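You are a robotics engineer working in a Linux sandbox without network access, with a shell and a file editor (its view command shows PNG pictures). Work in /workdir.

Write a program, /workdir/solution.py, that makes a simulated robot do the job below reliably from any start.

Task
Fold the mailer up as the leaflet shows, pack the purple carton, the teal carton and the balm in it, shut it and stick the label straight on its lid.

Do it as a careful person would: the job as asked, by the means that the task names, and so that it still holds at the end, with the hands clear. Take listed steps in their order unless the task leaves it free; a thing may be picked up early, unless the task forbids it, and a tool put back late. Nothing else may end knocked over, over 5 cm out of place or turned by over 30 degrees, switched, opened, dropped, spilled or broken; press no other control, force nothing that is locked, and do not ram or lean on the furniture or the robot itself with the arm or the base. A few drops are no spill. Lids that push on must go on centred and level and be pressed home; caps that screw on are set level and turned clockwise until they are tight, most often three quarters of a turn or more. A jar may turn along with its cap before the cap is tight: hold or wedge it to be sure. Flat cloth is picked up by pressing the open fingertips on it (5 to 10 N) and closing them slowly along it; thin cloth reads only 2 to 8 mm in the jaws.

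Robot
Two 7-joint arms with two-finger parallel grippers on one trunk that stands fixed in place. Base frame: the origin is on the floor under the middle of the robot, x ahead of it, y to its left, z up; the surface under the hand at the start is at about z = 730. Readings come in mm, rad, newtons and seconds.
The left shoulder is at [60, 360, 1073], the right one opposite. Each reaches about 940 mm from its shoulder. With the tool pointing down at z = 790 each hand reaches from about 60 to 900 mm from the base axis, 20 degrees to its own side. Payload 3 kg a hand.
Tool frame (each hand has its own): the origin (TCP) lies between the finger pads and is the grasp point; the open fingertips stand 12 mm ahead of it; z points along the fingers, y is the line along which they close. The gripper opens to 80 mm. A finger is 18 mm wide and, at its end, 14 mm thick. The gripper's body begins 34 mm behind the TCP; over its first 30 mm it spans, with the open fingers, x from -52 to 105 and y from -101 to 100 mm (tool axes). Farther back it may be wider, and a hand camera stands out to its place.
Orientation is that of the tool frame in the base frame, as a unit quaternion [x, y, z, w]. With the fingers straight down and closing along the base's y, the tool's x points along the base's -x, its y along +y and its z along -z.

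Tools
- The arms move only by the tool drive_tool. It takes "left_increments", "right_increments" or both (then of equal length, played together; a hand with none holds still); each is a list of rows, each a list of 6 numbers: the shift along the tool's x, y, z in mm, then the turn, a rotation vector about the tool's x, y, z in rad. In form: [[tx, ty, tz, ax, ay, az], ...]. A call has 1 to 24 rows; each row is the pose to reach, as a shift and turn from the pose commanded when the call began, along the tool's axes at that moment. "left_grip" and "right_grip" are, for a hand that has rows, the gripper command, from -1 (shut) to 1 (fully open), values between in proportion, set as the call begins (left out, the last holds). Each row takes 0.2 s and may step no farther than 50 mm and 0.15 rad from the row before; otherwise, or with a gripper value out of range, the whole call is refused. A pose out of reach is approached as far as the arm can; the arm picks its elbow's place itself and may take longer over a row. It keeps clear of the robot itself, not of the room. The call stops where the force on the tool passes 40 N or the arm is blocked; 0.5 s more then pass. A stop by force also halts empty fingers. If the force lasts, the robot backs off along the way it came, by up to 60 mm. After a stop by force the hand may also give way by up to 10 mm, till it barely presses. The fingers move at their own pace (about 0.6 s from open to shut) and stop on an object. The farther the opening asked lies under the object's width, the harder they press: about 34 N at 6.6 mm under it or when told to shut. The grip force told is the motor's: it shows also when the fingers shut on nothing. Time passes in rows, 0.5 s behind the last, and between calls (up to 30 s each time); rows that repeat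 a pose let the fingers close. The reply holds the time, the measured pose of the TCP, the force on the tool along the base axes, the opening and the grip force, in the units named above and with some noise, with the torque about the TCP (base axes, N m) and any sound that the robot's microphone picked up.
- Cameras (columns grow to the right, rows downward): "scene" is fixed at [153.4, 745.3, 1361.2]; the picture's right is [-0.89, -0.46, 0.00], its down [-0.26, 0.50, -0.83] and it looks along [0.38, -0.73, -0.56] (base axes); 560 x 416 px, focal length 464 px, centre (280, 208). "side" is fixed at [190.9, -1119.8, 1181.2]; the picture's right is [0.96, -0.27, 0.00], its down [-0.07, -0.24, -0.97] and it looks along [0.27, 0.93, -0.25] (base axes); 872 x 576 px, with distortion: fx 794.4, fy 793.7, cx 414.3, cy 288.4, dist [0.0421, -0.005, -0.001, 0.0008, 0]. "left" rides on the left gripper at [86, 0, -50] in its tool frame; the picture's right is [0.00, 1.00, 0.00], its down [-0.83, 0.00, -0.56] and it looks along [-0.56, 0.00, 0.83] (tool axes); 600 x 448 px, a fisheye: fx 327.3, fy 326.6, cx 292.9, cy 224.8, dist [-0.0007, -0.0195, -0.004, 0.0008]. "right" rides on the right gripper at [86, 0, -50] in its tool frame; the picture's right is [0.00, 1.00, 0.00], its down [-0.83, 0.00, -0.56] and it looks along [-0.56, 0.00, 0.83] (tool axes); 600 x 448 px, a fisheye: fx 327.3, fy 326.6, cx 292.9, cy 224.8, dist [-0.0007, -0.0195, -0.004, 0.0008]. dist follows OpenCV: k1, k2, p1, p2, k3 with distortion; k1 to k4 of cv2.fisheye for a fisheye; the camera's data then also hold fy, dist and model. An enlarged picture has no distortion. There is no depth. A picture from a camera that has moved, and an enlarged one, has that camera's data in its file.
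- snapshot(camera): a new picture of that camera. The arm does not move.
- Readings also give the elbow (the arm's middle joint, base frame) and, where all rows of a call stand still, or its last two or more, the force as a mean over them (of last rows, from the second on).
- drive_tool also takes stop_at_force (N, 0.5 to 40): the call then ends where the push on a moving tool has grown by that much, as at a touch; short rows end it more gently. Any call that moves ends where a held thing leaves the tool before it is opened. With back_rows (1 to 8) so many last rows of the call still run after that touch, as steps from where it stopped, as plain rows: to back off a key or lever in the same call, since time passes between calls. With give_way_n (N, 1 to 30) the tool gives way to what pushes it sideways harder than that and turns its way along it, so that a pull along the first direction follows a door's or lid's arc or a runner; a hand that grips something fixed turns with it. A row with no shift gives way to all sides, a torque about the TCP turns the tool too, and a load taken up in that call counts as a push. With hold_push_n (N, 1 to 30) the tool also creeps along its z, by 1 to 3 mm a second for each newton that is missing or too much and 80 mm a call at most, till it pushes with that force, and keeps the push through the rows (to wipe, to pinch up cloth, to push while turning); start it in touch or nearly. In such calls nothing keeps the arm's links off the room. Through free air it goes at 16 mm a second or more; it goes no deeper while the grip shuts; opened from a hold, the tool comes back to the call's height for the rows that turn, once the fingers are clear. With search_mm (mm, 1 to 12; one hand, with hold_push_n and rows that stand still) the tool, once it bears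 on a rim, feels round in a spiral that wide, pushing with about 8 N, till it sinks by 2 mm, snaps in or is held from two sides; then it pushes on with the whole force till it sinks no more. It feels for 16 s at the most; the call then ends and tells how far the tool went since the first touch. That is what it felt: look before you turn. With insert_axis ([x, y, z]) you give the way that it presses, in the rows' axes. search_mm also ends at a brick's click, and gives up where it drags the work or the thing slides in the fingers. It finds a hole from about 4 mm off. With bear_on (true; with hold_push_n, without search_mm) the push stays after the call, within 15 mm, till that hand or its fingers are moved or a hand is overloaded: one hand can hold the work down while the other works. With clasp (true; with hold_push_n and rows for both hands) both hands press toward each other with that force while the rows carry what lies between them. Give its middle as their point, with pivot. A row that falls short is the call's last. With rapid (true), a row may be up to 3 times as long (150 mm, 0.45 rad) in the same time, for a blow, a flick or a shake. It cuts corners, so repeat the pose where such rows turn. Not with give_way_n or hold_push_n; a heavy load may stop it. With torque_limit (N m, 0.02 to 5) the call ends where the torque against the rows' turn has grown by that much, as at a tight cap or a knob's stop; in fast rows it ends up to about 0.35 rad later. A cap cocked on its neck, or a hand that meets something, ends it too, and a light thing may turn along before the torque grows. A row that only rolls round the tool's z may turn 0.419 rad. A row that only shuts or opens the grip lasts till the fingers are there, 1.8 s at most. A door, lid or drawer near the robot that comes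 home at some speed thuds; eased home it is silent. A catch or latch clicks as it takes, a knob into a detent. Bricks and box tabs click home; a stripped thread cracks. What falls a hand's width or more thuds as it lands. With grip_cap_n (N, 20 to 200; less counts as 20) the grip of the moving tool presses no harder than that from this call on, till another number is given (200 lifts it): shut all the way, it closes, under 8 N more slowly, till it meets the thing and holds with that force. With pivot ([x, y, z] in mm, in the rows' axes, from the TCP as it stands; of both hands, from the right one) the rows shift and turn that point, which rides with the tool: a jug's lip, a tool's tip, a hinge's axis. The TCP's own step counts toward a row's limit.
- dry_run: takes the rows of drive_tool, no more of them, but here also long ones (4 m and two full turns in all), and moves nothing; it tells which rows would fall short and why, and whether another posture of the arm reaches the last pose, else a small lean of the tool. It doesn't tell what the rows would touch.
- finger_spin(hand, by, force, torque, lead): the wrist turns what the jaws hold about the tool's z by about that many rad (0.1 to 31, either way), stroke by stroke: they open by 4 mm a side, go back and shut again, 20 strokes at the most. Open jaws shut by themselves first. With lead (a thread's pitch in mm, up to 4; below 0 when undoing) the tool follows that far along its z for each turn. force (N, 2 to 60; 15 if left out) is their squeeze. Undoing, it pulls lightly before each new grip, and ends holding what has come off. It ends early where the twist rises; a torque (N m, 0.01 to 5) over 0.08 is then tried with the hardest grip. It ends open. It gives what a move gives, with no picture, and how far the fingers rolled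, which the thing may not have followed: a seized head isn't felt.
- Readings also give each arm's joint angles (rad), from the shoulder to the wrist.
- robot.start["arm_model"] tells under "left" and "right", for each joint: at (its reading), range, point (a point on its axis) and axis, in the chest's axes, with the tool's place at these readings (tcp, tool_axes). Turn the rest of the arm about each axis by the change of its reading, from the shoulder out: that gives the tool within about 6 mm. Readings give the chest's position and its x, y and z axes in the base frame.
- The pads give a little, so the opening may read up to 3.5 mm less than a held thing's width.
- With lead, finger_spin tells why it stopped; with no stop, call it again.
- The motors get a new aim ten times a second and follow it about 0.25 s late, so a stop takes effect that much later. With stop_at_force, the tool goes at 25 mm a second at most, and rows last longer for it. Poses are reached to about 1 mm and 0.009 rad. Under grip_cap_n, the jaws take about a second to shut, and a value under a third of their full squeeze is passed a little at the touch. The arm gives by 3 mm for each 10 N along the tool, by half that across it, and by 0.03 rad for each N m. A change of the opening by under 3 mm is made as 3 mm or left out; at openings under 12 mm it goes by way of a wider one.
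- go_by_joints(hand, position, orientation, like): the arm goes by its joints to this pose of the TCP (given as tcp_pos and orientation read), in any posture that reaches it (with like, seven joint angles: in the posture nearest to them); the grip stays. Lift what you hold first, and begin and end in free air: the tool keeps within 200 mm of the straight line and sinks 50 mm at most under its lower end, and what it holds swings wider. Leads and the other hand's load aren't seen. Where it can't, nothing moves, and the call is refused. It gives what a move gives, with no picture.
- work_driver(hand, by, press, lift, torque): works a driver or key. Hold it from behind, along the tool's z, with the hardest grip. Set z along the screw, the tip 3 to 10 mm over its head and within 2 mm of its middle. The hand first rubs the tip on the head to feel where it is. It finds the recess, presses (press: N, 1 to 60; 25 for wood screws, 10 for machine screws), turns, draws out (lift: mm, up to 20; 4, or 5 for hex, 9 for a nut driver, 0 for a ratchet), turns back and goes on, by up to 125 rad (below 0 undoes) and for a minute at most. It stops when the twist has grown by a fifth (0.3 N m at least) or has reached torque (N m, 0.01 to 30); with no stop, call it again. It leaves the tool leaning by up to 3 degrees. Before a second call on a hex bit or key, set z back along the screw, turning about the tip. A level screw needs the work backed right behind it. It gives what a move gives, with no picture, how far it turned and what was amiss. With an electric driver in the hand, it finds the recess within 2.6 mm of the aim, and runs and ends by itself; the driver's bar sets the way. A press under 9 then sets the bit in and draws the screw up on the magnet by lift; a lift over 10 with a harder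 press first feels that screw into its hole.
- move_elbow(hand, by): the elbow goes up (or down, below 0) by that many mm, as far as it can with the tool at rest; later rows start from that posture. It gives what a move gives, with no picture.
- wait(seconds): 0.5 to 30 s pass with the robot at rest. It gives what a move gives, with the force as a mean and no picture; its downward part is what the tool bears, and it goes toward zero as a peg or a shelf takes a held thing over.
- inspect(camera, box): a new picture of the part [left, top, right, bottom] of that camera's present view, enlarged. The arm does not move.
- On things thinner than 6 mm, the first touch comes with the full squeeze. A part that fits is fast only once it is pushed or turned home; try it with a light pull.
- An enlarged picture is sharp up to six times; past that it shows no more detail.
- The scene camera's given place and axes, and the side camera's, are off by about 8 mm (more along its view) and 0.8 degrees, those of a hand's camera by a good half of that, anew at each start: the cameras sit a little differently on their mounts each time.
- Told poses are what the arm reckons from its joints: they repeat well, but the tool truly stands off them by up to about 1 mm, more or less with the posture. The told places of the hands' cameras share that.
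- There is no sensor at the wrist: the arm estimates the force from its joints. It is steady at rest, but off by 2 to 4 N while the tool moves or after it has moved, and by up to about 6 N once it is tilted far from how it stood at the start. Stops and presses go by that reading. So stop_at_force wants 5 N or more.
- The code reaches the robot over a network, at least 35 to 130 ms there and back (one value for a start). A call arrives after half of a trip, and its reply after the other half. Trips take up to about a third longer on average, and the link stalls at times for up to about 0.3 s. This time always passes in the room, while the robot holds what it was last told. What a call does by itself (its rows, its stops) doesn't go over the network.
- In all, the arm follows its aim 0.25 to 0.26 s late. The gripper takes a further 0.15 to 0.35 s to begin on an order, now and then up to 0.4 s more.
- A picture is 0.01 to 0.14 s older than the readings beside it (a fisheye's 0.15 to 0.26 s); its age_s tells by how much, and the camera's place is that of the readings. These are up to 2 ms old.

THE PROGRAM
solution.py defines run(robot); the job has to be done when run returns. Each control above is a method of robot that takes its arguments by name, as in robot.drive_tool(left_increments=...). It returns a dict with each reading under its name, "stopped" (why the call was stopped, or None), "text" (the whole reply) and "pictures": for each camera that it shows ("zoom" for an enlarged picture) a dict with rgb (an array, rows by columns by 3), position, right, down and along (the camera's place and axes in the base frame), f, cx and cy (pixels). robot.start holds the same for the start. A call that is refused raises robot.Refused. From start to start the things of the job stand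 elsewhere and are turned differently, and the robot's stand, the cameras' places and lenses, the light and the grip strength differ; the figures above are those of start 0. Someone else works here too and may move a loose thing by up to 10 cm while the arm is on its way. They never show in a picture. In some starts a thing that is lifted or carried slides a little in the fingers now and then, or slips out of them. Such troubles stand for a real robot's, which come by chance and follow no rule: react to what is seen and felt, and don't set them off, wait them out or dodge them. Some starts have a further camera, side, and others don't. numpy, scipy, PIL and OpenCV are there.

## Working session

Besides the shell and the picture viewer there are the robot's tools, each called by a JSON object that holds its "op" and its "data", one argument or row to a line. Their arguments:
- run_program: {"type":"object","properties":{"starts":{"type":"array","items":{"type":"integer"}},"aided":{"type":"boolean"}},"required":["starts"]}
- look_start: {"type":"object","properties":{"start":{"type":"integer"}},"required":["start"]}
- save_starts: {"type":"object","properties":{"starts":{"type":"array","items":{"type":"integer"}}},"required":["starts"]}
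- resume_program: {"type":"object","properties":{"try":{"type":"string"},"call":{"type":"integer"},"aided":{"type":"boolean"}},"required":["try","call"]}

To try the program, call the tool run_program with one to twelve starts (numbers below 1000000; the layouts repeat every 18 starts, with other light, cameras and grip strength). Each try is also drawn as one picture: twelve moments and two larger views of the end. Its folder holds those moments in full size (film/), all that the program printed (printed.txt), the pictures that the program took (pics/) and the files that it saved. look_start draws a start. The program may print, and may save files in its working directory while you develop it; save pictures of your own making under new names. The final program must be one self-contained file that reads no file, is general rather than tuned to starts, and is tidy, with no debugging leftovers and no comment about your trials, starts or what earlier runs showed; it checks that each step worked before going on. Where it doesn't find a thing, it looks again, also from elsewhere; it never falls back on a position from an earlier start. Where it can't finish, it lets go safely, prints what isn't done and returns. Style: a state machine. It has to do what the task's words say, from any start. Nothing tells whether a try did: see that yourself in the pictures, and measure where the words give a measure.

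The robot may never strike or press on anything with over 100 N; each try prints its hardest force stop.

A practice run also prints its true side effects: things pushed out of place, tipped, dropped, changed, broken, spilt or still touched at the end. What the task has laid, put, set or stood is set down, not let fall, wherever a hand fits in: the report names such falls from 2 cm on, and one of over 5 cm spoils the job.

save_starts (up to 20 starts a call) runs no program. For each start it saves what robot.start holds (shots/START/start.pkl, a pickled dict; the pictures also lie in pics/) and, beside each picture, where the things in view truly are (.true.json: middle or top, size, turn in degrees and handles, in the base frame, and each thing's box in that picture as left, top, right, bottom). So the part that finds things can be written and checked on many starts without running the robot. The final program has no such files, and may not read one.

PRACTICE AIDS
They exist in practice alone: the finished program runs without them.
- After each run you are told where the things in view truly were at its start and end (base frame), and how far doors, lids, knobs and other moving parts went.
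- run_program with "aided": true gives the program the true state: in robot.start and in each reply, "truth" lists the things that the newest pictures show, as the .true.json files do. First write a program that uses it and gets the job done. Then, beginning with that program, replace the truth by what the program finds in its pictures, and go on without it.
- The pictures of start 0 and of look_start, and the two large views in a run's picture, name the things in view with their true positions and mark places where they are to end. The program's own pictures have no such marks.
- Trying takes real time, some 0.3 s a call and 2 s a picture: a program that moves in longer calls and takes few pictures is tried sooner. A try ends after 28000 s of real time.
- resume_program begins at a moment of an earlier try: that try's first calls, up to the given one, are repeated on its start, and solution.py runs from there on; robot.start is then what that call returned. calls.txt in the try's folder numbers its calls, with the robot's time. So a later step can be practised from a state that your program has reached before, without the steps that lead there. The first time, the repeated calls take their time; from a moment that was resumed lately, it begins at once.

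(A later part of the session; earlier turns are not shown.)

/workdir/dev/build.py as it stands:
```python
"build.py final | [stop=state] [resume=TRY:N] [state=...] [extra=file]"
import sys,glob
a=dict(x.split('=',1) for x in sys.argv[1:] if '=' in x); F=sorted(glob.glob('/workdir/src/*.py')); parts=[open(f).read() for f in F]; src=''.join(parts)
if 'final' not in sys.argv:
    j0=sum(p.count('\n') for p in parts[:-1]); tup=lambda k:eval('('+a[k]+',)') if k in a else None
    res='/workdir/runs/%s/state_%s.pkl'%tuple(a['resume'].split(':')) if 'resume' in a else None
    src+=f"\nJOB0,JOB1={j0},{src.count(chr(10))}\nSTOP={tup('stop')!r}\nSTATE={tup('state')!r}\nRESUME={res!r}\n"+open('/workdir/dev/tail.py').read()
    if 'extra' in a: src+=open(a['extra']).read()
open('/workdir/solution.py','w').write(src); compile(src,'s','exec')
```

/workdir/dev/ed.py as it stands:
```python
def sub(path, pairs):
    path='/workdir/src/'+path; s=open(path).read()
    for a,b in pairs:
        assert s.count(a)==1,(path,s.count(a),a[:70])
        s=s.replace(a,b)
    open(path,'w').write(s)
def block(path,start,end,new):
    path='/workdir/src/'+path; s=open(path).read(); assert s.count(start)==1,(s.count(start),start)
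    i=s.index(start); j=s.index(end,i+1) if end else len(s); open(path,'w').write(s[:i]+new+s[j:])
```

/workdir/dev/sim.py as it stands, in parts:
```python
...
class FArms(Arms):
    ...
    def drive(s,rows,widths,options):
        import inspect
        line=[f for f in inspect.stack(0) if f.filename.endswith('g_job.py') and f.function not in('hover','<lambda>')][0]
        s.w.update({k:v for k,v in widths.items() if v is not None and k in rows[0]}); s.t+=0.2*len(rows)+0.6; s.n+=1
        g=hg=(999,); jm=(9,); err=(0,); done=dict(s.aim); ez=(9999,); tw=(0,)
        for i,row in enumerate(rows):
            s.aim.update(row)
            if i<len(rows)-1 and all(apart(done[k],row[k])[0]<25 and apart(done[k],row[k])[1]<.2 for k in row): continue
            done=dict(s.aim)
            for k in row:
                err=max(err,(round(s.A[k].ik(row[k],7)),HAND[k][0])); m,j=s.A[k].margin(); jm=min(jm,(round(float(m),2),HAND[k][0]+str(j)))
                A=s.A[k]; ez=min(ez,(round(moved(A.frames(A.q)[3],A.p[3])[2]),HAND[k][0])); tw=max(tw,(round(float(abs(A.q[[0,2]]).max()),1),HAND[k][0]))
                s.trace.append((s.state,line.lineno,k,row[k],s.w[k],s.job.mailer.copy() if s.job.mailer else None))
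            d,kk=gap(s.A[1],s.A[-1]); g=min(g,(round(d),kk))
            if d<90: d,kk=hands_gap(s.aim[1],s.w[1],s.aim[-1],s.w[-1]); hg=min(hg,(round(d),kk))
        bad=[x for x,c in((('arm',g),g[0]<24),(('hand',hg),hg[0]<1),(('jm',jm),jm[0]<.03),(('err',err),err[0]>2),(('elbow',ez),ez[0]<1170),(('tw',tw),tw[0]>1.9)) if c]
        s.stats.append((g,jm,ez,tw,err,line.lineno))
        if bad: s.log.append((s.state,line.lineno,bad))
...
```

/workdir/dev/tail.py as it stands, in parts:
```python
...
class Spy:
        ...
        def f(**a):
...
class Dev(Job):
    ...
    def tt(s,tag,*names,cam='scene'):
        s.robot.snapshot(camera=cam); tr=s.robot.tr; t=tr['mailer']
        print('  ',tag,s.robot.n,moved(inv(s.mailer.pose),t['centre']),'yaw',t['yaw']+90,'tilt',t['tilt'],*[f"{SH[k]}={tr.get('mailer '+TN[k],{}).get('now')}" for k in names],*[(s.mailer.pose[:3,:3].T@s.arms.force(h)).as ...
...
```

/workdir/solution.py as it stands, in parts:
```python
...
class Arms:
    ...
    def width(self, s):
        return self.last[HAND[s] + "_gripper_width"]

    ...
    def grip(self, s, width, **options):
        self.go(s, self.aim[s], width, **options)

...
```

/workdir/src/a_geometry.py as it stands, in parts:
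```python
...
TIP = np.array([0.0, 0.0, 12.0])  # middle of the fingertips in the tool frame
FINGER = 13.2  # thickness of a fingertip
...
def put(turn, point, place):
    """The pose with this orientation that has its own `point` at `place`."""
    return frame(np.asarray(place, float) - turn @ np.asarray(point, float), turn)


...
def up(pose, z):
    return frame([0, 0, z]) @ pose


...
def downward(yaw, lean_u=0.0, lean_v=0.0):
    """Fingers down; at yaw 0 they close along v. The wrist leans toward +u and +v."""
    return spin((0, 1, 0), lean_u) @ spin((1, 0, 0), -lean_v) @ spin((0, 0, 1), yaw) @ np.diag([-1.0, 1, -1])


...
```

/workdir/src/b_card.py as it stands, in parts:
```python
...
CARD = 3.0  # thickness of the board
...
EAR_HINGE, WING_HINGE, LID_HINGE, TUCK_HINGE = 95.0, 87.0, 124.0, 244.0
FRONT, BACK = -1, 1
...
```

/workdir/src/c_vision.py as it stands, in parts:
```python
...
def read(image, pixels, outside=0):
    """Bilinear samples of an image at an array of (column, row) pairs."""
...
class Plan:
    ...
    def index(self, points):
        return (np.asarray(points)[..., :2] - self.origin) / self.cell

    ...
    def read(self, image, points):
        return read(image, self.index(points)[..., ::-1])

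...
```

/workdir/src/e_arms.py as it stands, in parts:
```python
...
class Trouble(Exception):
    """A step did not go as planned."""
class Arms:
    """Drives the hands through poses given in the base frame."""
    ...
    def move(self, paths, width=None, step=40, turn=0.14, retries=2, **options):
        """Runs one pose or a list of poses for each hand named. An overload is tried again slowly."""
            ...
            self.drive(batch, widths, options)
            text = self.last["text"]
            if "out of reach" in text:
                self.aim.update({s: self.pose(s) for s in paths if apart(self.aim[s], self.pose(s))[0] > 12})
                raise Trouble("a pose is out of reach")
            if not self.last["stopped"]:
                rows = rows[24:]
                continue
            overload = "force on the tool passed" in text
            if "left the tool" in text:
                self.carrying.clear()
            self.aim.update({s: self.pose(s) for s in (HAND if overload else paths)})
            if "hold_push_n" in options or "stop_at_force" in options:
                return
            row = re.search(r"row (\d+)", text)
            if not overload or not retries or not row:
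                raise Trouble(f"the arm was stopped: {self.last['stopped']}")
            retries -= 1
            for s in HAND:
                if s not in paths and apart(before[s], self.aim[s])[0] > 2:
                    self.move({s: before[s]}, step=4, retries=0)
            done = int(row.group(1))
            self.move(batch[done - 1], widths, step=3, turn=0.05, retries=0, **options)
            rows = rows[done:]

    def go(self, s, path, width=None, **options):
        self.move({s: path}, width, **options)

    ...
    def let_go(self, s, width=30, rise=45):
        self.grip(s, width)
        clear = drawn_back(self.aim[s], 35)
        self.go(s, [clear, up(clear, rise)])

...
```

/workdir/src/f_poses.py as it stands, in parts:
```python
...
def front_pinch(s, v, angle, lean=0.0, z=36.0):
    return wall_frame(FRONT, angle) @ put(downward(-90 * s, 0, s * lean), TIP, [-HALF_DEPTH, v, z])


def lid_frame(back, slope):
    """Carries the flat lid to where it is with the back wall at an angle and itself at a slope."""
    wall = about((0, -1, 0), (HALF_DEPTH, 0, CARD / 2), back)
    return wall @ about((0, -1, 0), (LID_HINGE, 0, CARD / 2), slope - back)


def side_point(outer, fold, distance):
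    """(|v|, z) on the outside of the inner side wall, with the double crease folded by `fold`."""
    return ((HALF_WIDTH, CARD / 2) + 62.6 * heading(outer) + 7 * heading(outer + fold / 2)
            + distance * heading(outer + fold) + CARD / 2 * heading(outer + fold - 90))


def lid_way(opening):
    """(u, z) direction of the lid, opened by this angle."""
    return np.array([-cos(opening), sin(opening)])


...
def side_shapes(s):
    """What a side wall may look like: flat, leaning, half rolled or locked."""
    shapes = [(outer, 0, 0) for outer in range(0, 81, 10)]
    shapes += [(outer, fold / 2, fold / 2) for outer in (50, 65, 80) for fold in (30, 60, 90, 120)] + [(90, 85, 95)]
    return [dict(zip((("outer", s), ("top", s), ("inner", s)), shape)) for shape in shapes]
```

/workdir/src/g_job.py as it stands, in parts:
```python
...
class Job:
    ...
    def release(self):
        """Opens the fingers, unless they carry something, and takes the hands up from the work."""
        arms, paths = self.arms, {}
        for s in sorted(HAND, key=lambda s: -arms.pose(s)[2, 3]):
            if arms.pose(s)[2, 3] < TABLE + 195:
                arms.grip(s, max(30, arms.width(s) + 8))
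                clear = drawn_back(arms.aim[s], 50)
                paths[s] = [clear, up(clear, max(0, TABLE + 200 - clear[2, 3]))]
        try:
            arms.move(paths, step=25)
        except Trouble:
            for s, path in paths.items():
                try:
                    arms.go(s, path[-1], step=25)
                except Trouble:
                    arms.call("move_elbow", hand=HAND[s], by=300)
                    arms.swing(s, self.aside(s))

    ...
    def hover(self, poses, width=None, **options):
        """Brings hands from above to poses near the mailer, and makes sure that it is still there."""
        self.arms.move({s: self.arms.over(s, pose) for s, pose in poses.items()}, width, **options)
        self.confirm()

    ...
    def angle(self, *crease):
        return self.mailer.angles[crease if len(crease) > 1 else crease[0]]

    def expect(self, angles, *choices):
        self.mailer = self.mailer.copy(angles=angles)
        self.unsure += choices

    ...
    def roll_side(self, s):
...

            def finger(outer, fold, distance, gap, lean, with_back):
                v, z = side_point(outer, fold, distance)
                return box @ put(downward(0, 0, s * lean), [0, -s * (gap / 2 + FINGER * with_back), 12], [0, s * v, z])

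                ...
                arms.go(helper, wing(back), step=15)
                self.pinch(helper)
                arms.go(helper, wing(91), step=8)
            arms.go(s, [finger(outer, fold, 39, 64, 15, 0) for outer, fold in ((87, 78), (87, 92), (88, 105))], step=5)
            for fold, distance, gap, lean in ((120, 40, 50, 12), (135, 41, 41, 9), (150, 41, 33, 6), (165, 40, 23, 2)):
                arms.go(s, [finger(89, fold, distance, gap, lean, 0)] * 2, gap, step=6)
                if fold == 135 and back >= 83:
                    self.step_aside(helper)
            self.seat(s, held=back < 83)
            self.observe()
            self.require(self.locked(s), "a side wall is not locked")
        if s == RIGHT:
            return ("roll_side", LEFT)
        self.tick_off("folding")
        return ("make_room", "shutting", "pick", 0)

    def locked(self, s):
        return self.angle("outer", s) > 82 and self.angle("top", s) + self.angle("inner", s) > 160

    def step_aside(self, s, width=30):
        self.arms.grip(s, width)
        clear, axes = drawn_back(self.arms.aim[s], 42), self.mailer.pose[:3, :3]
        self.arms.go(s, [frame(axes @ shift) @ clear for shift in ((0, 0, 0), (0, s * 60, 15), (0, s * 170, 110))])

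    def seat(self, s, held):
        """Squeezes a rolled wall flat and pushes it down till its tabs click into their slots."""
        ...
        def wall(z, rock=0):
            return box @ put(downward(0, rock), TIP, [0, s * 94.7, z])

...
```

```bash
cd /workdir && cat > /tmp/e2.py <<'EOF'
exec(open('/workdir/dev/ed.py').read())
sub('e_arms.py',[
('''            overload = "force on the tool passed" in text
            if "left the tool" in text:
                self.carrying.clear()
''','''            overload, slip = "force on the tool passed" in text, "left the tool" in text
            bent = slip and not self.carrying and min(map(self.width, paths)) > CARD / 2  # the board only gave way
            if slip:
                self.carrying.clear()
'''),
('''            if not overload or not retries or not row:''','''            if not (overload or bent) or not retries or not row:'''),
('''step=3, turn=0.05, retries=0, **options)''','''step=3, turn=0.05, retries=retries if bent else 0, **options)'''),
])
sub('f_poses.py',[
('''def lid_way(opening):''','''def side_finger(s, outer, fold, distance, gap, lean, with_back=False):
    """The hand astride a side wall, with the tip of its inner finger, or that tip's back, on the inner wall."""
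    v, z = side_point(outer, fold, distance)
    return put(downward(0, 0, s * lean), [0, -s * (gap / 2 + FINGER * with_back), 12], [0, s * v, z])


def side_stages(outer, fold):
    """From a side flap's angles on, the start, the stages that stand it up and those that double it.

    A stage is a list of arguments for `side_finger`. A flap that is bent already is stood up by the outer finger.
    """
    doubling = [[(89, *p)] * 2 for p in ((120, 40, 50, 12), (135, 41, 41, 9), (150, 41, 33, 6), (165, 40, 23, 2))]
    if fold > 25:
        caught = max(outer, np.interp(fold, [45, 100], [87, 48]))
        lean = min(45, 100 - caught)
        rising = [[(caught, 105, 36, 64, lean)], [(caught, 105, 36, 48, lean)] * 2, [(88, 105, 36, 48, 12)]]
        return (outer - 8, fold - 8, 48, 64, lean, True), rising, doubling
    rising = [[(*p, True) for p in ((39, 0, 50, 0, 0), (55, 2, 50, 0, 4), (70, 6, 51, 0, 8), (85, 12, 52, 0, 12))],
              [(87, a, 52, 64, 15, True) for a in (30, 45, 60)]]
    bending = [(87, 78, 39, 64, 15), (87, 92, 39, 64, 15), (88, 105, 39, 64, 15)]
    return (min(30, outer - 6), 0, 64, 0, 0, True), rising, [bending, *doubling]


def lid_way(opening):'''),
('''    shapes += [(outer, fold / 2, fold / 2) for outer in (50, 65, 80) for fold in (30, 60, 90, 120)] + [(90, 85, 95)]
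''','''    shapes += [(outer, 0.75 * fold, 0.25 * fold) for outer in (38, 50, 65, 80) for fold in range(20, 121, 20)]
    shapes.append((90, 85, 95))
'''),
])
src=open('/workdir/src/g_job.py').read()
a=src.index("            def finger(outer, fold, distance, gap, lean, with_back):"); b=src.index("            self.seat(s, held=back < 83)")
new='''            start, rising, doubling = side_stages(self.angle("outer", s), self.doubled(s))

            def follow(stage):
                arms.go(s, [box @ side_finger(s, *p) for p in stage], stage[0][3], step=6)

            def wing(a):
                pinch = put(downward(0, 22), TIP, [LID_HINGE + 54, helper * WING_HINGE, 22])
                return box @ lid_frame(a, slope + a - back) @ pinch

            hold, beside = box @ front_pinch(helper, helper * 66, 89, 8, 38), box @ side_finger(s, *start)
            self.hover({helper: up(hold, 70), s: up(beside, 80)}, {helper: 44, s: start[3]}, grip_cap_n=200)
            arms.move({helper: hold, s: beside}, step=15)
            self.pinch(helper)
            arms.go(helper, up(hold, -2))
            squared = {"back": 88, "front": 88, ("ear", s, FRONT): 90, ("ear", s, BACK): 90}
            self.expect(side_shapes(s)[-1] | squared, side_shapes(s))
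            for stage in rising:
                follow(stage)
            if back < 83:
                arms.let_go(helper, rise=75)
                arms.go(helper, up(wing(back), 70), 40)
                arms.go(helper, wing(back), step=15)
                self.pinch(helper)
                arms.go(helper, wing(91), step=8)
            for stage in doubling:
                if stage is doubling[-2] and back >= 83:
                    self.step_aside(helper)
                follow(stage)
'''
src=src[:a].rstrip('\n')+'\n'+new+src[b:]
open('/workdir/src/g_job.py','w').write(src)
sub('g_job.py',[('''    def locked(self, s):
        return self.angle("outer", s) > 82 and self.angle("top", s) + self.angle("inner", s) > 160
''','''    def doubled(self, s):
        return self.angle("top", s) + self.angle("inner", s)

    def locked(self, s):
        return self.angle("outer", s) > 82 and self.doubled(s) > 160
''')])
EOF
python /tmp/e2.py; awk 'length>120' src/*.py; grep -n "def roll_side" -A14 src/g_job.py
cat > dev/x_roll.py <<'EOF'

_drive=Arms.drive
CUTS=[(64,2),(41,1),(23,1)]   # interrupt after the n-th stage with this width
SEEN=Counter()
def drive(a,rows,widths,options):
    _drive(a,rows,widths,options); j=a.robot.job; F=[f.function for f in inspect.stack(0)]
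    if 'follow' in F or 'seat' in F or 'release' in F:
        j.tt('d',('outer',1),('top',1),('inner',1))
    if 'follow' in F and CUTS and not a.last['stopped']:
        SEEN[widths[1]]+=1
        if SEEN[CUTS[0][0]]>=CUTS[0][1]: CUTS.pop(0); SEEN.clear(); raise Trouble('cut')
Arms.drive=drive
EOF
python dev/build.py resume=134_start282:274 stop="'make_room','shutting'" extra=dev/x_roll.py && python dev/sim.py 12
```

```text
518:    def roll_side(self, s):
519-        """Stands a side wall up, rolls its inner half over the ears and presses its tabs home."""
520-        if self.angle("outer", s) < 22:
521-            return ("crease_side", s)
522-        if not self.locked(s):
523-            arms, box, helper = self.arms, self.mailer.pose, -s
524-            back, slope = self.angle("back"), self.angle("back") + self.angle("lid")
525-            start, rising, doubling = side_stages(self.angle("outer", s), self.doubled(s))
526-
527-            def follow(stage):
528-                arms.go(s, [box @ side_finger(s, *p) for p in stage], stage[0][3], step=6)
529-
530-            def wing(a):
531-                pinch = put(downward(0, 22), TIP, [LID_HINGE + 54, helper * WING_HINGE, 22])
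532-                return box @ lid_frame(a, slope + a - back) @ pinch
== 12 [(455, 175), (470, 170), (480, 195), (480, 195), (460, 140), (460, 140), (460, 140), (460, 140)] t=654 calls=288
   fold_wings 401 elbow(1159,r)
   fold_wings 413 elbow(1139,r)
   fold_wings 415 elbow(1163,r)
   crease_tuck 729 jm(0.0,l6)
   shut_lid 777 elbow(1145,r)
   shut_lid 778 elbow(1155,r)
   shut_lid 788 elbow(1168,r)
   lay_label 864 elbow(1164,r)
   lay_label 865 elbow(1158,r)
   lay_label 122 jm(0.0,l6) err(224,l) tw(2.2,l)
```

{"op": "resume_program", "data": {
  "try": "134_start282",
  "call": 274,
  "aided": true
}}

```text
start 282: the program ran to its end; ended at 639 s after 148 calls; force stops 0; side effects: none; picture: runs/136_start282/film.png
truly, at the start (base frame, mm): mailer middle [495.0, 188.0, 731.0], turned -66.0 degrees; purple carton middle [752.0, -180.0, 749.0], turned -146.0 degrees; mailer inside top [498.0, 189.0, 733.0], turned -66.0 degrees; teal carton middle [722.0, -132.0, 749.0], turned -148.0 degrees; balm middle [693.0, -84.0, 747.0], turned -151.0 degrees; label middle [419.0, -147.0, 805.0], turned -108.0 degrees; label feeder middle [455.0, -159.0, 767.0], turned -108.0 degrees; swatch stick middle [624.0, -318.0, 748.0], turned 89.0 degrees; swatch stick middle [658.0, -318.0, 748.0], turned 90.0 degrees; mailer back wall middle [580.0, 226.0, 731.0], turned to -0.0 degrees (shut 90.0, open 0.0); swatch stick middle [692.0, -318.0, 748.0], turned 91.0 degrees; mailer lid middle [663.0, 262.0, 731.0], turned to -0.0 degrees (shut 90.0, open 0.0); mailer right back ear middle [628.0, 113.0, 731.0], turned to 0.0 degrees (shut 90.0, open 0.0); mailer right lid wing middle [709.0, 162.0, 731.0], turned to 0.0 degrees (shut 90.0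, open 0.0); swatch stick middle [729.0, -318.0, 748.0], turned 89.0 degrees; stick rest middle [710.0, -320.0, 737.0], turned -90.0 degrees
truly, at the end (base frame, mm): mailer middle [478.0, 195.0, 731.0], turned -89.0 degrees; purple carton middle [752.0, -180.0, 749.0], turned -146.0 degrees; mailer inside top [482.0, 195.0, 733.0], turned -89.0 degrees; teal carton middle [722.0, -132.0, 749.0], turned -148.0 degrees; balm middle [693.0, -84.0, 747.0], turned -151.0 degrees; label middle [419.0, -147.0, 805.0], turned -108.0 degrees; mailer left lid wing middle [597.0, 284.0, 825.0], turned to 89.3 degrees (shut 90.0, open 0.0); mailer right lid wing middle [599.0, 111.0, 825.0], turned to 94.3 degrees (shut 90.0, open 0.0); mailer right wall top middle [479.0, 100.0, 795.0], turned to 80.8 degrees (shut 90.0, open 0.0); mailer left wall top middle [477.0, 290.0, 795.0], turned to 81.8 degrees (shut 90.0, open 0.0); mailer right back ear middle [513.0, 101.0, 762.0], turned to 89.5 degrees (shut 90.0, open 0.0); mailer right outer wall middle [479.0, 97.0, 763.0], turned to 89.6 degrees (shut 90.0, open 0.0); mailer left back ear middle [511.0, 291.0, 762.0], turned to 89.5 degrees (shut 90.0, open 0.0); mailer right inner wall middle [479.0, 104.0, 765.0], turned to 98.5 degrees (shut 90.0, open 0.0); mailer left outer wall middle [477.0, 294.0, 763.0], turned to 89.6 degrees (shut 90.0, open 0.0); mailer left inner wall middle [477.0, 287.0, 764.0], turned to 97.4 degrees (shut 90.0, open 0.0)
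truly, parts that move: mailer back wall turns from 90 (shut) to 0 (open) degrees: -0 at the start, -0 to 88.9 on the way, 88.9 at the end; mailer lid turns from 90 (shut) to 0 (open) degrees: -0 at the start, -82.5 to -0 on the way, -82.4 at the end; mailer right back ear turns from 90 (shut) to 0 (open) degrees: 0 at the start, 0 to 89.5 on the way, 89.5 at the end; mailer right lid wing turns from 90 (shut) to 0 (open) degrees: 0 at the start, 0 to 94.6 on the way, 94.3 at the end; mailer left inner wall turns from 90 (shut) to 0 (open) degrees: 0.2 at the start, 0.2 to 103.6 on the way, 97.4 at the end; mailer left lid wing turns from 90 (shut) to 0 (open) degrees: 89.4 at the start, 89.3 to 89.4 on the way, 89.3 at the end; mailer right wall top turns from 90 (shut) to 0 (open) degrees: 80.7 at the start, 80.7 to 80.8 on the way, 80.8 at the end; mailer left wall top turns from 90 (shut) to 0 (open) degrees: 0.5 at the start, 0.5 to 99.6 on the way, 81.8 at the end
```

```bash
cd /workdir && cat runs/136_start282/log.txt | cut -c1-200
```

```text
[274 475s/0] roll_side 1
   d 283 [-1.8 1.3 2.0] yaw 1.0 tilt 0 lo=87.7 lt=4.1 li=3.5 [ 0  4 -1] [0 0 3] 24.8
   d 285 [-1.8 1.3 2.0] yaw 1.0 tilt 0 lo=90.4 lt=40.6 li=13.6 [1 3 3] [0 0 4] 0.2
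   d 287 [-1.8 1.3 1.0] yaw 1.0 tilt 0 lo=90.4 lt=86.3 li=11.0 [0 2 3] [0 0 4] 0.0
   shot 289
roll_side: cut
   d 291 [-1.8 1.3 1.0] yaw 1.0 tilt 0 lo=90.4 lt=86.5 li=9.1 [-1  2  2] [0 0 4] 0.0
   d 293 [-1.8 1.3 1.0] yaw 1.0 tilt 0 lo=90.3 lt=86.7 li=9.0 [-1  1  2] [0 0 0] 0.3
   d 295 [-1.9 -4.7 1.0] yaw 2.0 tilt 0 lo=50.4 lt=47.3 li=1.3 [ 0  1 -1] [ 0  0 -1] 0.0
   see 299 [468.6 188.4 1.6] s0.93 d0.5 err[-0.4 -0.6 -0.4] lo=51/50 lt=41/47 li=11/1
[299 505s/59] roll_side 1
   d 308 [-1.6 0.7 1.0] yaw 2.0 tilt 0 lo=90.4 lt=84.6 li=6.7 [0 4 3] [ 0 -1  4] 0.0
   d 310 [-1.6 0.7 1.0] yaw 2.0 tilt 0 lo=87.9 lt=85.7 li=7.4 [0 2 1] [0 0 4] 0.1
   d 312 [-1.6 0.7 1.0] yaw 2.0 tilt 0 lo=90.4 lt=89.4 li=7.2 [-1  2  2] [0 0 2] 0.1
   d 314 [-1.6 0.7 1.0] yaw 2.0 tilt 0 lo=90.4 lt=99.4 li=12.7 [0 0 5] [0 0 3] 0.2
   d 316 [-1.6 1.7 1.0] yaw 2.0 tilt 0 lo=90.4 lt=99.6 li=28.9 [0 0 3] [0 0 4] 0.8
   shot 318
roll_side: cut
   d 320 [-1.6 1.7 1.0] yaw 2.0 tilt 0 lo=90.4 lt=99.6 li=29.0 [0 1 3] [0 0 0] 1.0
   d 322 [-1.5 2.7 1.0] yaw 2.0 tilt 0 lo=90.3 lt=99.1 li=25.6 [0 1 2] [0 0 0] 0.1
   d 324 [-1.7 -2.3 1.0] yaw 2.0 tilt 0 lo=51.3 lt=57.5 li=12.9 [0 1 0] [ 0  0 -1] 0.0
   see 330 [465.8 184.7 2.2] s0.94 d0.5 err[-1.2 -1.3 0.2] lo=51/51 lt=53/58 li=21/13
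[330 537s/119] roll_side 1
   d 339 [0.2 1.3 1.0] yaw 2.0 tilt 0 lo=73.9 lt=78.5 li=15.6 [-1  1  1] [ 0 -1  2] 1.0
   d 341 [0.2 1.3 2.0] yaw 2.0 tilt 0 lo=72.4 lt=78.7 li=17.0 [0 1 1] [ 0 -1  3] 0.0
   d 343 [0.2 1.3 2.0] yaw 2.0 tilt 0 lo=86.9 lt=83.1 li=16.9 [0 2 0] [0 0 3] 0.1
   d 345 [0.2 1.3 1.0] yaw 2.0 tilt 0 lo=88.5 lt=95.0 li=19.3 [-1  2  3] [0 0 3] 0.2
   d 347 [0.2 1.3 1.0] yaw 2.0 tilt 0 lo=88.4 lt=98.5 li=30.9 [-1  0  3] [0 0 3] 0.5
   d 351 [-0.9 -0.7 1.0] yaw 2.0 tilt 0 lo=88.8 lt=97.9 li=49.5 [0 0 2] [0 0 0] 0.5
   d 353 [-0.7 3.3 1.0] yaw 2.0 tilt 0 lo=89.1 lt=97.7 li=63.4 [0 2 3] [0 0 0] 3.8
   shot 355
roll_side: cut
   d 357 [-0.6 6.3 1.0] yaw 2.0 tilt 0 lo=88.9 lt=97.9 li=53.6 [0 2 1] [0 0 0] 1.3
   d 359 [-41.2 41.9 114.0] yaw -15.0 tilt 50 lo=88.3 lt=92.1 li=48.5 [ 0  1 -2] [0 0 0] 2.2
   see 364 [410.1 264.0 -16.5] s0.91 d0.5 err[0.1 -3.0 0.5] lo=48/49 lt=89/58 li=29/30
   see 378 [479.1 196.1 0.2] s0.80 d0.5 err[0.1 -0.9 0.2] lt=89/58
[378 593s/222] roll_side 1
   d 387 [-0.1 1.9 2.0] yaw 0.0 tilt 0 lo=49.5 lt=68.1 li=35.5 [0 3 0] [0 0 3] 0.2
   d 389 [0.9 0.9 1.0] yaw 0.0 tilt 0 lo=48.5 lt=68.4 li=35.8 [0 2 0] [-1 -1  3] 0.1
   d 391 [0.9 0.9 2.0] yaw 0.0 tilt 0 lo=83.5 lt=69.6 li=36.6 [-1  2  0] [0 0 4] 0.2
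   d 393 [-0.1 1.9 1.0] yaw 0.0 tilt 0 lo=82.7 lt=76.2 li=43.0 [0 1 3] [0 0 4] 0.3
   d 395 [-0.1 1.9 2.0] yaw 0.0 tilt 0 lo=86.9 lt=84.5 li=47.6 [0 2 1] [0 0 4] 1.0
   d 399 [-0.1 2.9 1.0] yaw 0.0 tilt 0 lo=88.4 lt=90.7 li=54.5 [-1  0  1] [ 0  0 -1] 1.9
   d 401 [-0.1 2.9 2.0] yaw 0.0 tilt 0 lo=89.1 lt=97.9 li=63.1 [0 1 1] [0 0 0] 3.1
   d 403 [0.9 4.9 2.0] yaw 0.0 tilt 0 lo=89.9 lt=87.0 li=77.1 [0 2 2] [0 0 0] 31.0
   d 405 [-0.1 -0.1 3.0] yaw 0.0 tilt 1 lo=89.8 lt=76.6 li=103.6 [0 1 3] [0 0 0] 33.1
   d 407 [0.9 -0.1 1.0] yaw 0.0 tilt 0 lo=89.8 lt=77.5 li=102.7 [-2  2  9] [0 0 0] 20.3
   ! 408 seat 587 heard: click, click
   d 409 [0.9 -0.1 2.0] yaw 0.0 tilt 0 lo=90.0 lt=81.4 li=99.0 [-5  4 25] [0 0 0] 20.1
   d 411 [-1.1 -0.1 2.0] yaw 1.0 tilt 0 lo=89.8 lt=81.5 li=98.9 [0 1 4] [0 0 0] 32.8
   d 413 [-1.1 -1.1 1.0] yaw 1.0 tilt 0 lo=89.6 lt=81.8 li=97.4 [0 1 1] [0 0 0] 0.0
   d 415 [-1.1 -1.1 1.0] yaw 1.0 tilt 0 lo=89.6 lt=81.8 li=97.4 [-1  1 -1] [0 0 0] 0.1
   see 420 [477.0 193.8 0.8] s0.97 d0.5 err[-1.0 -1.2 -0.2] lo=90/90 lt=85/82 li=95/97
   towel [] []
END [422 638s/328]
```

```bash
cd /workdir && cat > /tmp/e3.py <<'EOF'
exec(open('/workdir/dev/ed.py').read())
sub('g_job.py',[("arms.grip(s, max(30, arms.width(s) + 8))","arms.grip(s, max(52, arms.width(s) + 8))")])
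EOF
python /tmp/e3.py && sed -i 's/^CUTS=.*/CUTS=[(23,1)]/' dev/x_roll.py && python dev/build.py resume=134_start282:274 stop="'make_room','shutting'" extra=dev/x_roll.py && grep -n "max(52" solution.py
```

```text
1206:                arms.grip(s, max(52, arms.width(s) + 8))
```

{"op": "resume_program", "data": {
  "try": "134_start282",
  "call": 274,
  "aided": true
}}

```text
start 282: the program ran to its end; ended at 562 s after 80 calls; force stops 0; side effects: none; picture: runs/137_start282/film.png
truly, at the start (base frame, mm): mailer middle [495.0, 188.0, 731.0], turned -66.0 degrees; purple carton middle [752.0, -180.0, 749.0], turned -146.0 degrees; mailer inside top [498.0, 189.0, 733.0], turned -66.0 degrees; teal carton middle [722.0, -132.0, 749.0], turned -148.0 degrees; balm middle [693.0, -84.0, 747.0], turned -151.0 degrees; label middle [419.0, -147.0, 805.0], turned -108.0 degrees; label feeder middle [455.0, -159.0, 767.0], turned -108.0 degrees; swatch stick middle [624.0, -318.0, 748.0], turned 89.0 degrees; swatch stick middle [658.0, -318.0, 748.0], turned 90.0 degrees; mailer back wall middle [580.0, 226.0, 731.0], turned to -0.0 degrees (shut 90.0, open 0.0); swatch stick middle [692.0, -318.0, 748.0], turned 91.0 degrees; mailer lid middle [663.0, 262.0, 731.0], turned to -0.0 degrees (shut 90.0, open 0.0); mailer right back ear middle [628.0, 113.0, 731.0], turned to 0.0 degrees (shut 90.0, open 0.0); mailer right lid wing middle [709.0, 162.0, 731.0], turned to 0.0 degrees (shut 90.0, open 0.0); swatch stick middle [729.0, -318.0, 748.0], turned 89.0 degrees; stick rest middle [710.0, -320.0, 737.0], turned -90.0 degrees
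truly, at the end (base frame, mm): mailer middle [463.0, 191.0, 731.0], turned -90.0 degrees; purple carton middle [752.0, -180.0, 749.0], turned -146.0 degrees; mailer inside top [467.0, 191.0, 733.0], turned -90.0 degrees; teal carton middle [722.0, -132.0, 749.0], turned -148.0 degrees; balm middle [693.0, -84.0, 747.0], turned -151.0 degrees; label middle [419.0, -147.0, 805.0], turned -108.0 degrees; mailer right lid wing middle [583.0, 106.0, 824.0], turned to 94.5 degrees (shut 90.0, open 0.0); mailer left lid wing middle [584.0, 278.0, 824.0], turned to 89.4 degrees (shut 90.0, open 0.0); mailer right wall top middle [462.0, 96.0, 795.0], turned to 80.7 degrees (shut 90.0, open 0.0); mailer left wall top middle [463.0, 287.0, 795.0], turned to 82.0 degrees (shut 90.0, open 0.0); mailer right back ear middle [497.0, 96.0, 762.0], turned to 89.5 degrees (shut 90.0, open 0.0); mailer right outer wall middle [462.0, 93.0, 763.0], turned to 89.6 degrees (shut 90.0, open 0.0); mailer left back ear middle [498.0, 286.0, 762.0], turned to 89.5 degrees (shut 90.0, open 0.0); mailer left outer wall middle [463.0, 290.0, 763.0], turned to 89.6 degrees (shut 90.0, open 0.0); mailer right inner wall middle [462.0, 100.0, 765.0], turned to 98.5 degrees (shut 90.0, open 0.0); mailer left inner wall middle [463.0, 283.0, 764.0], turned to 97.3 degrees (shut 90.0, open 0.0)
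truly, parts that move: mailer back wall turns from 90 (shut) to 0 (open) degrees: -0 at the start, -0 to 88.9 on the way, 88.9 at the end; mailer lid turns from 90 (shut) to 0 (open) degrees: -0 at the start, -82.9 to -0 on the way, -82.6 at the end; mailer right back ear turns from 90 (shut) to 0 (open) degrees: 0 at the start, 0 to 89.5 on the way, 89.5 at the end; mailer right lid wing turns from 90 (shut) to 0 (open) degrees: 0 at the start, 0 to 94.6 on the way, 94.5 at the end; mailer left inner wall turns from 90 (shut) to 0 (open) degrees: 0.2 at the start, 0.2 to 107 on the way, 97.3 at the end; mailer left lid wing turns from 90 (shut) to 0 (open) degrees: 89.4 at the start, 89.4 to 89.4 on the way, 89.4 at the end; mailer right wall top turns from 90 (shut) to 0 (open) degrees: 80.7 at the start, 80.7 to 80.7 on the way, 80.7 at the end; mailer left wall top turns from 90 (shut) to 0 (open) degrees: 0.5 at the start, 0.5 to 98.7 on the way, 82 at the end
```

```bash
cd /workdir && cat runs/137_start282/log.txt | cut -c1-200
```

```text
[274 475s/0] roll_side 1
   d 283 [-1.8 1.3 2.0] yaw 1.0 tilt 0 lo=87.7 lt=4.3 li=3.6 [ 0  1 -1] [0 0 4] 24.6
   d 285 [-1.8 1.3 1.0] yaw 1.0 tilt 0 lo=90.4 lt=40.2 li=13.4 [-1  2  3] [0 0 4] 0.0
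   d 287 [-1.8 1.3 1.0] yaw 1.0 tilt 0 lo=90.3 lt=86.8 li=11.2 [0 0 2] [0 0 4] 0.1
   d 289 [-1.8 1.3 1.0] yaw 1.0 tilt 0 lo=88.0 lt=98.7 li=14.8 [0 3 3] [0 0 5] 0.2
   d 291 [-1.8 2.3 1.0] yaw 1.0 tilt 0 lo=88.4 lt=98.6 li=30.7 [0 2 3] [0 0 3] 0.9
   d 295 [-2.8 2.3 1.0] yaw 1.0 tilt 0 lo=88.8 lt=98.2 li=48.2 [-1  1  2] [0 0 0] 3.1
   ! 296 follow 528 stopped in row 2 (left hand): the held thing left the tool; the commanded pose is now the measured one
   d 297 [-2.8 2.3 1.0] yaw 1.0 tilt 0 lo=89.1 lt=98.2 li=62.8 [0 0 0] [0 0 0] 3.6
   d 299 [-2.8 2.3 1.0] yaw 1.0 tilt 0 lo=89.1 lt=98.2 li=62.8 [0 0 3] [0 0 0] 3.3
   shot 301
roll_side: cut
   d 303 [-2.8 3.3 1.0] yaw 0.0 tilt 0 lo=88.5 lt=94.0 li=48.6 [0 0 1] [0 0 0] 0.2
   d 305 [-2.9 -0.7 1.0] yaw 0.0 tilt 0 lo=50.2 lt=57.8 li=32.5 [-1  2 -1] [0 0 0] 0.0
   see 310 [467.1 191.7 -0.2] s0.95 d0.5 err[-0.9 -1.3 -0.2] lo=50/50 lt=64/58 li=24/32
[310 516s/84] roll_side 1
   d 319 [-2.1 2.3 2.0] yaw 0.0 tilt 0 lo=59.7 lt=66.9 li=34.6 [0 3 0] [ 0 -1  5] 0.8
   d 321 [-2.1 2.3 2.0] yaw 0.0 tilt 0 lo=54.9 lt=68.4 li=37.1 [0 2 0] [0 0 4] 0.2
   d 323 [-1.1 2.3 2.0] yaw 0.0 tilt 0 lo=85.1 lt=67.6 li=37.3 [-1  3  0] [0 0 5] 0.0
   d 325 [-2.1 2.3 2.0] yaw 0.0 tilt 0 lo=82.6 lt=75.2 li=44.2 [-1  1  4] [ 0 -1  5] 0.1
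   d 327 [-1.1 1.3 2.0] yaw 0.0 tilt 0 lo=88.8 lt=86.3 li=46.5 [0 1 0] [ 0 -1  4] 0.4
   d 331 [-2.1 0.3 1.0] yaw 0.0 tilt 0 lo=88.7 lt=94.6 li=53.1 [0 2 3] [0 0 0] 0.6
   d 333 [-2.1 3.3 1.0] yaw 0.0 tilt 0 lo=89.1 lt=98.1 li=61.3 [0 1 0] [0 0 0] 1.5
   d 335 [-1.1 4.3 2.0] yaw 0.0 tilt 0 lo=89.9 lt=84.8 li=80.3 [0 0 1] [0 0 0] 30.3
   d 337 [-2.1 0.3 3.0] yaw 0.0 tilt 1 lo=90.0 lt=73.2 li=107.0 [0 3 4] [0 0 0] 33.0
   d 339 [-1.1 -0.7 1.0] yaw 0.0 tilt 0 lo=90.0 lt=74.2 li=106.0 [-3  3  8] [0 0 0] 19.2
   ! 340 seat 587 heard: click, click
   d 341 [-1.1 -0.7 2.0] yaw 0.0 tilt 0 lo=90.0 lt=82.0 li=98.4 [-4  0 26] [0 0 0] 20.6
   d 343 [-4.1 -0.7 3.0] yaw 0.0 tilt 1 lo=89.7 lt=82.0 li=98.4 [1 0 1] [0 0 0] 33.5
   d 345 [-4.1 -0.7 1.0] yaw 0.0 tilt 0 lo=89.6 lt=82.0 li=97.3 [1 0 0] [0 0 0] 0.0
   d 347 [-4.1 -0.7 1.0] yaw 0.0 tilt 0 lo=89.6 lt=82.0 li=97.3 [0 1 0] [ 0  0 -1] 0.0
   see 352 [462.1 190.3 -0.3] s0.96 d0.4 err[-0.9 -0.7 -0.3] lo=90/90 lt=85/82 li=95/97
   towel [] []
END [354 562s/171]
```

{"op": "save_starts", "data": {
  "starts": [1000,1001,1002,1003,1004,1005,1006,1007,1008,1009,1010,1011,1012,1013,1014,1015,1016,1017,1018,1019]
}}

```text
shots/1000: start.pkl, pics/000_scene.true.json, pics/000_right.true.json, pics/000_left.true.json, pics/000_side.true.json
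shots/1001: start.pkl, pics/000_scene.true.json, pics/000_right.true.json, pics/000_left.true.json, pics/000_side.true.json
shots/1002: start.pkl, pics/000_scene.true.json, pics/000_right.true.json, pics/000_left.true.json, pics/000_side.true.json
shots/1003: start.pkl, pics/000_scene.true.json, pics/000_right.true.json, pics/000_left.true.json, pics/000_side.true.json
shots/1004: start.pkl, pics/000_scene.true.json, pics/000_right.true.json, pics/000_left.true.json, pics/000_side.true.json
shots/1005: start.pkl, pics/000_scene.true.json, pics/000_right.true.json, pics/000_left.true.json, pics/000_side.true.json
shots/1006: start.pkl, pics/000_scene.true.json, pics/000_right.true.json, pics/000_left.true.json, pics/000_side.true.json
shots/1007: start.pkl, pics/000_scene.true.json, pics/000_right.true.json, pics/000_left.true.json, pics/000_side.true.json
shots/1008: start.pkl, pics/000_scene.true.json, pics/000_right.true.json, pics/000_left.true.json, pics/000_side.true.json
shots/1009: start.pkl, pics/000_scene.true.json, pics/000_right.true.json, pics/000_left.true.json, pics/000_side.true.json
shots/1010: start.pkl, pics/000_scene.true.json, pics/000_right.true.json, pics/000_left.true.json, pics/000_side.true.json
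shots/1011: start.pkl, pics/000_scene.true.json, pics/000_right.true.json, pics/000_left.true.json, pics/000_side.true.json
shots/1012: start.pkl, pics/000_scene.true.json, pics/000_right.true.json, pics/000_left.true.json, pics/000_side.true.json
shots/1013: start.pkl, pics/000_scene.true.json, pics/000_right.true.json, pics/000_left.true.json, pics/000_side.true.json
shots/1014: start.pkl, pics/000_scene.true.json, pics/000_right.true.json, pics/000_left.true.json, pics/000_side.true.json
shots/1015: start.pkl, pics/000_scene.true.json, pics/000_right.true.json, pics/000_left.true.json, pics/000_side.true.json
shots/1016: start.pkl, pics/000_scene.true.json, pics/000_right.true.json, pics/000_left.true.json, pics/000_side.true.json
shots/1017: start.pkl, pics/000_scene.true.json, pics/000_right.true.json, pics/000_left.true.json, pics/000_side.true.json
shots/1018: start.pkl, pics/000_scene.true.json, pics/000_right.true.json, pics/000_left.true.json, pics/000_side.true.json
shots/1019: start.pkl, pics/000_scene.true.json, pics/000_right.true.json, pics/000_left.true.json, pics/000_side.true.json
```

```bash
cd /workdir; ls shots | sort -n | tr '\n' ' '; df -h . | tail -1; cp -r src bak/src_137
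```

```text
0 1 2 3 4 5 6 7 8 9 10 11 12 13 14 15 16 17 100 101 102 103 104 105 106 107 108 109 110 111 112 113 114 115 116 117 118 119 120 121 122 123 124 125 126 127 128 129 130 131 132 133 134 135 136 137 138 139 140 141 142 143 144 145 146 147 148 149 150 151 152 153 154 155 156 157 158 159 1000 1001 1002 1003 1004 1005 1006 1007 1008 1009 1010 1011 1012 1013 1014 1015 1016 1017 1018 1019 /dev/vda        252G   13G   69G  16% /
```

{"op": "save_starts", "data": {
  "starts": [1020,1021,1022,1023,1024,1025,1026,1027,1028,1029,1030,1031,1032,1033,1034,1035,1036,1037,1038,1039]
}}

```text
shots/1020: start.pkl, pics/000_scene.true.json, pics/000_right.true.json, pics/000_left.true.json, pics/000_side.true.json
shots/1021: start.pkl, pics/000_scene.true.json, pics/000_right.true.json, pics/000_left.true.json, pics/000_side.true.json
shots/1022: start.pkl, pics/000_scene.true.json, pics/000_right.true.json, pics/000_left.true.json, pics/000_side.true.json
shots/1023: start.pkl, pics/000_scene.true.json, pics/000_right.true.json, pics/000_left.true.json, pics/000_side.true.json
shots/1024: start.pkl, pics/000_scene.true.json, pics/000_right.true.json, pics/000_left.true.json, pics/000_side.true.json
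shots/1025: start.pkl, pics/000_scene.true.json, pics/000_right.true.json, pics/000_left.true.json, pics/000_side.true.json
shots/1026: start.pkl, pics/000_scene.true.json, pics/000_right.true.json, pics/000_left.true.json, pics/000_side.true.json
shots/1027: start.pkl, pics/000_scene.true.json, pics/000_right.true.json, pics/000_left.true.json, pics/000_side.true.json
shots/1028: start.pkl, pics/000_scene.true.json, pics/000_right.true.json, pics/000_left.true.json, pics/000_side.true.json
shots/1029: start.pkl, pics/000_scene.true.json, pics/000_right.true.json, pics/000_left.true.json, pics/000_side.true.json
shots/1030: start.pkl, pics/000_scene.true.json, pics/000_right.true.json, pics/000_left.true.json, pics/000_side.true.json
shots/1031: start.pkl, pics/000_scene.true.json, pics/000_right.true.json, pics/000_left.true.json, pics/000_side.true.json
shots/1032: start.pkl, pics/000_scene.true.json, pics/000_right.true.json, pics/000_left.true.json, pics/000_side.true.json
shots/1033: start.pkl, pics/000_scene.true.json, pics/000_right.true.json, pics/000_left.true.json, pics/000_side.true.json
shots/1034: start.pkl, pics/000_scene.true.json, pics/000_right.true.json, pics/000_left.true.json, pics/000_side.true.json
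shots/1035: start.pkl, pics/000_scene.true.json, pics/000_right.true.json, pics/000_left.true.json, pics/000_side.true.json
shots/1036: start.pkl, pics/000_scene.true.json, pics/000_right.true.json, pics/000_left.true.json, pics/000_side.true.json
shots/1037: start.pkl, pics/000_scene.true.json, pics/000_right.true.json, pics/000_left.true.json, pics/000_side.true.json
shots/1038: start.pkl, pics/000_scene.true.json, pics/000_right.true.json, pics/000_left.true.json, pics/000_side.true.json
shots/1039: start.pkl, pics/000_scene.true.json, pics/000_right.true.json, pics/000_left.true.json, pics/000_side.true.json
```

{"op": "save_starts", "data": {
  "starts": [1040,1041,1042,1043,1044,1045,1046,1047,1048,1049,1050,1051,1052,1053,1054,1055,1056,1057,1058,1059]
}}

```text
shots/1040: start.pkl, pics/000_scene.true.json, pics/000_right.true.json, pics/000_left.true.json, pics/000_side.true.json
shots/1041: start.pkl, pics/000_scene.true.json, pics/000_right.true.json, pics/000_left.true.json, pics/000_side.true.json
shots/1042: start.pkl, pics/000_scene.true.json, pics/000_right.true.json, pics/000_left.true.json, pics/000_side.true.json
shots/1043: start.pkl, pics/000_scene.true.json, pics/000_right.true.json, pics/000_left.true.json, pics/000_side.true.json
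shots/1044: start.pkl, pics/000_scene.true.json, pics/000_right.true.json, pics/000_left.true.json, pics/000_side.true.json
shots/1045: start.pkl, pics/000_scene.true.json, pics/000_right.true.json, pics/000_left.true.json, pics/000_side.true.json
shots/1046: start.pkl, pics/000_scene.true.json, pics/000_right.true.json, pics/000_left.true.json, pics/000_side.true.json
shots/1047: start.pkl, pics/000_scene.true.json, pics/000_right.true.json, pics/000_left.true.json, pics/000_side.true.json
shots/1048: start.pkl, pics/000_scene.true.json, pics/000_right.true.json, pics/000_left.true.json, pics/000_side.true.json
shots/1049: start.pkl, pics/000_scene.true.json, pics/000_right.true.json, pics/000_left.true.json, pics/000_side.true.json
shots/1050: start.pkl, pics/000_scene.true.json, pics/000_right.true.json, pics/000_left.true.json, pics/000_side.true.json
shots/1051: start.pkl, pics/000_scene.true.json, pics/000_right.true.json, pics/000_left.true.json, pics/000_side.true.json
shots/1052: start.pkl, pics/000_scene.true.json, pics/000_right.true.json, pics/000_left.true.json, pics/000_side.true.json
shots/1053: start.pkl, pics/000_scene.true.json, pics/000_right.true.json, pics/000_left.true.json, pics/000_side.true.json
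shots/1054: start.pkl, pics/000_scene.true.json, pics/000_right.true.json, pics/000_left.true.json, pics/000_side.true.json
shots/1055: start.pkl, pics/000_scene.true.json, pics/000_right.true.json, pics/000_left.true.json, pics/000_side.true.json
shots/1056: start.pkl, pics/000_scene.true.json, pics/000_right.true.json, pics/000_left.true.json, pics/000_side.true.json
shots/1057: start.pkl, pics/000_scene.true.json, pics/000_right.true.json, pics/000_left.true.json, pics/000_side.true.json
shots/1058: start.pkl, pics/000_scene.true.json, pics/000_right.true.json, pics/000_left.true.json, pics/000_side.true.json
shots/1059: start.pkl, pics/000_scene.true.json, pics/000_right.true.json, pics/000_left.true.json, pics/000_side.true.json
```

{"op": "save_starts", "data": {
  "starts": [1060,1061,1062,1063,1064,1065,1066,1067,1068,1069,1070,1071,1072,1073,1074,1075,1076,1077,1078,1079]
}}

```text
shots/1060: start.pkl, pics/000_scene.true.json, pics/000_right.true.json, pics/000_left.true.json, pics/000_side.true.json
shots/1061: start.pkl, pics/000_scene.true.json, pics/000_right.true.json, pics/000_left.true.json, pics/000_side.true.json
shots/1062: start.pkl, pics/000_scene.true.json, pics/000_right.true.json, pics/000_left.true.json, pics/000_side.true.json
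shots/1063: start.pkl, pics/000_scene.true.json, pics/000_right.true.json, pics/000_left.true.json, pics/000_side.true.json
shots/1064: start.pkl, pics/000_scene.true.json, pics/000_right.true.json, pics/000_left.true.json, pics/000_side.true.json
shots/1065: start.pkl, pics/000_scene.true.json, pics/000_right.true.json, pics/000_left.true.json, pics/000_side.true.json
shots/1066: start.pkl, pics/000_scene.true.json, pics/000_right.true.json, pics/000_left.true.json, pics/000_side.true.json
shots/1067: start.pkl, pics/000_scene.true.json, pics/000_right.true.json, pics/000_left.true.json, pics/000_side.true.json
shots/1068: start.pkl, pics/000_scene.true.json, pics/000_right.true.json, pics/000_left.true.json, pics/000_side.true.json
shots/1069: start.pkl, pics/000_scene.true.json, pics/000_right.true.json, pics/000_left.true.json, pics/000_side.true.json
shots/1070: start.pkl, pics/000_scene.true.json, pics/000_right.true.json, pics/000_left.true.json, pics/000_side.true.json
shots/1071: start.pkl, pics/000_scene.true.json, pics/000_right.true.json, pics/000_left.true.json, pics/000_side.true.json
shots/1072: start.pkl, pics/000_scene.true.json, pics/000_right.true.json, pics/000_left.true.json, pics/000_side.true.json
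shots/1073: start.pkl, pics/000_scene.true.json, pics/000_right.true.json, pics/000_left.true.json, pics/000_side.true.json
shots/1074: start.pkl, pics/000_scene.true.json, pics/000_right.true.json, pics/000_left.true.json, pics/000_side.true.json
shots/1075: start.pkl, pics/000_scene.true.json, pics/000_right.true.json, pics/000_left.true.json, pics/000_side.true.json
shots/1076: start.pkl, pics/000_scene.true.json, pics/000_right.true.json, pics/000_left.true.json, pics/000_side.true.json
shots/1077: start.pkl, pics/000_scene.true.json, pics/000_right.true.json, pics/000_left.true.json, pics/000_side.true.json
shots/1078: start.pkl, pics/000_scene.true.json, pics/000_right.true.json, pics/000_left.true.json, pics/000_side.true.json
shots/1079: start.pkl, pics/000_scene.true.json, pics/000_right.true.json, pics/000_left.true.json, pics/000_side.true.json
```

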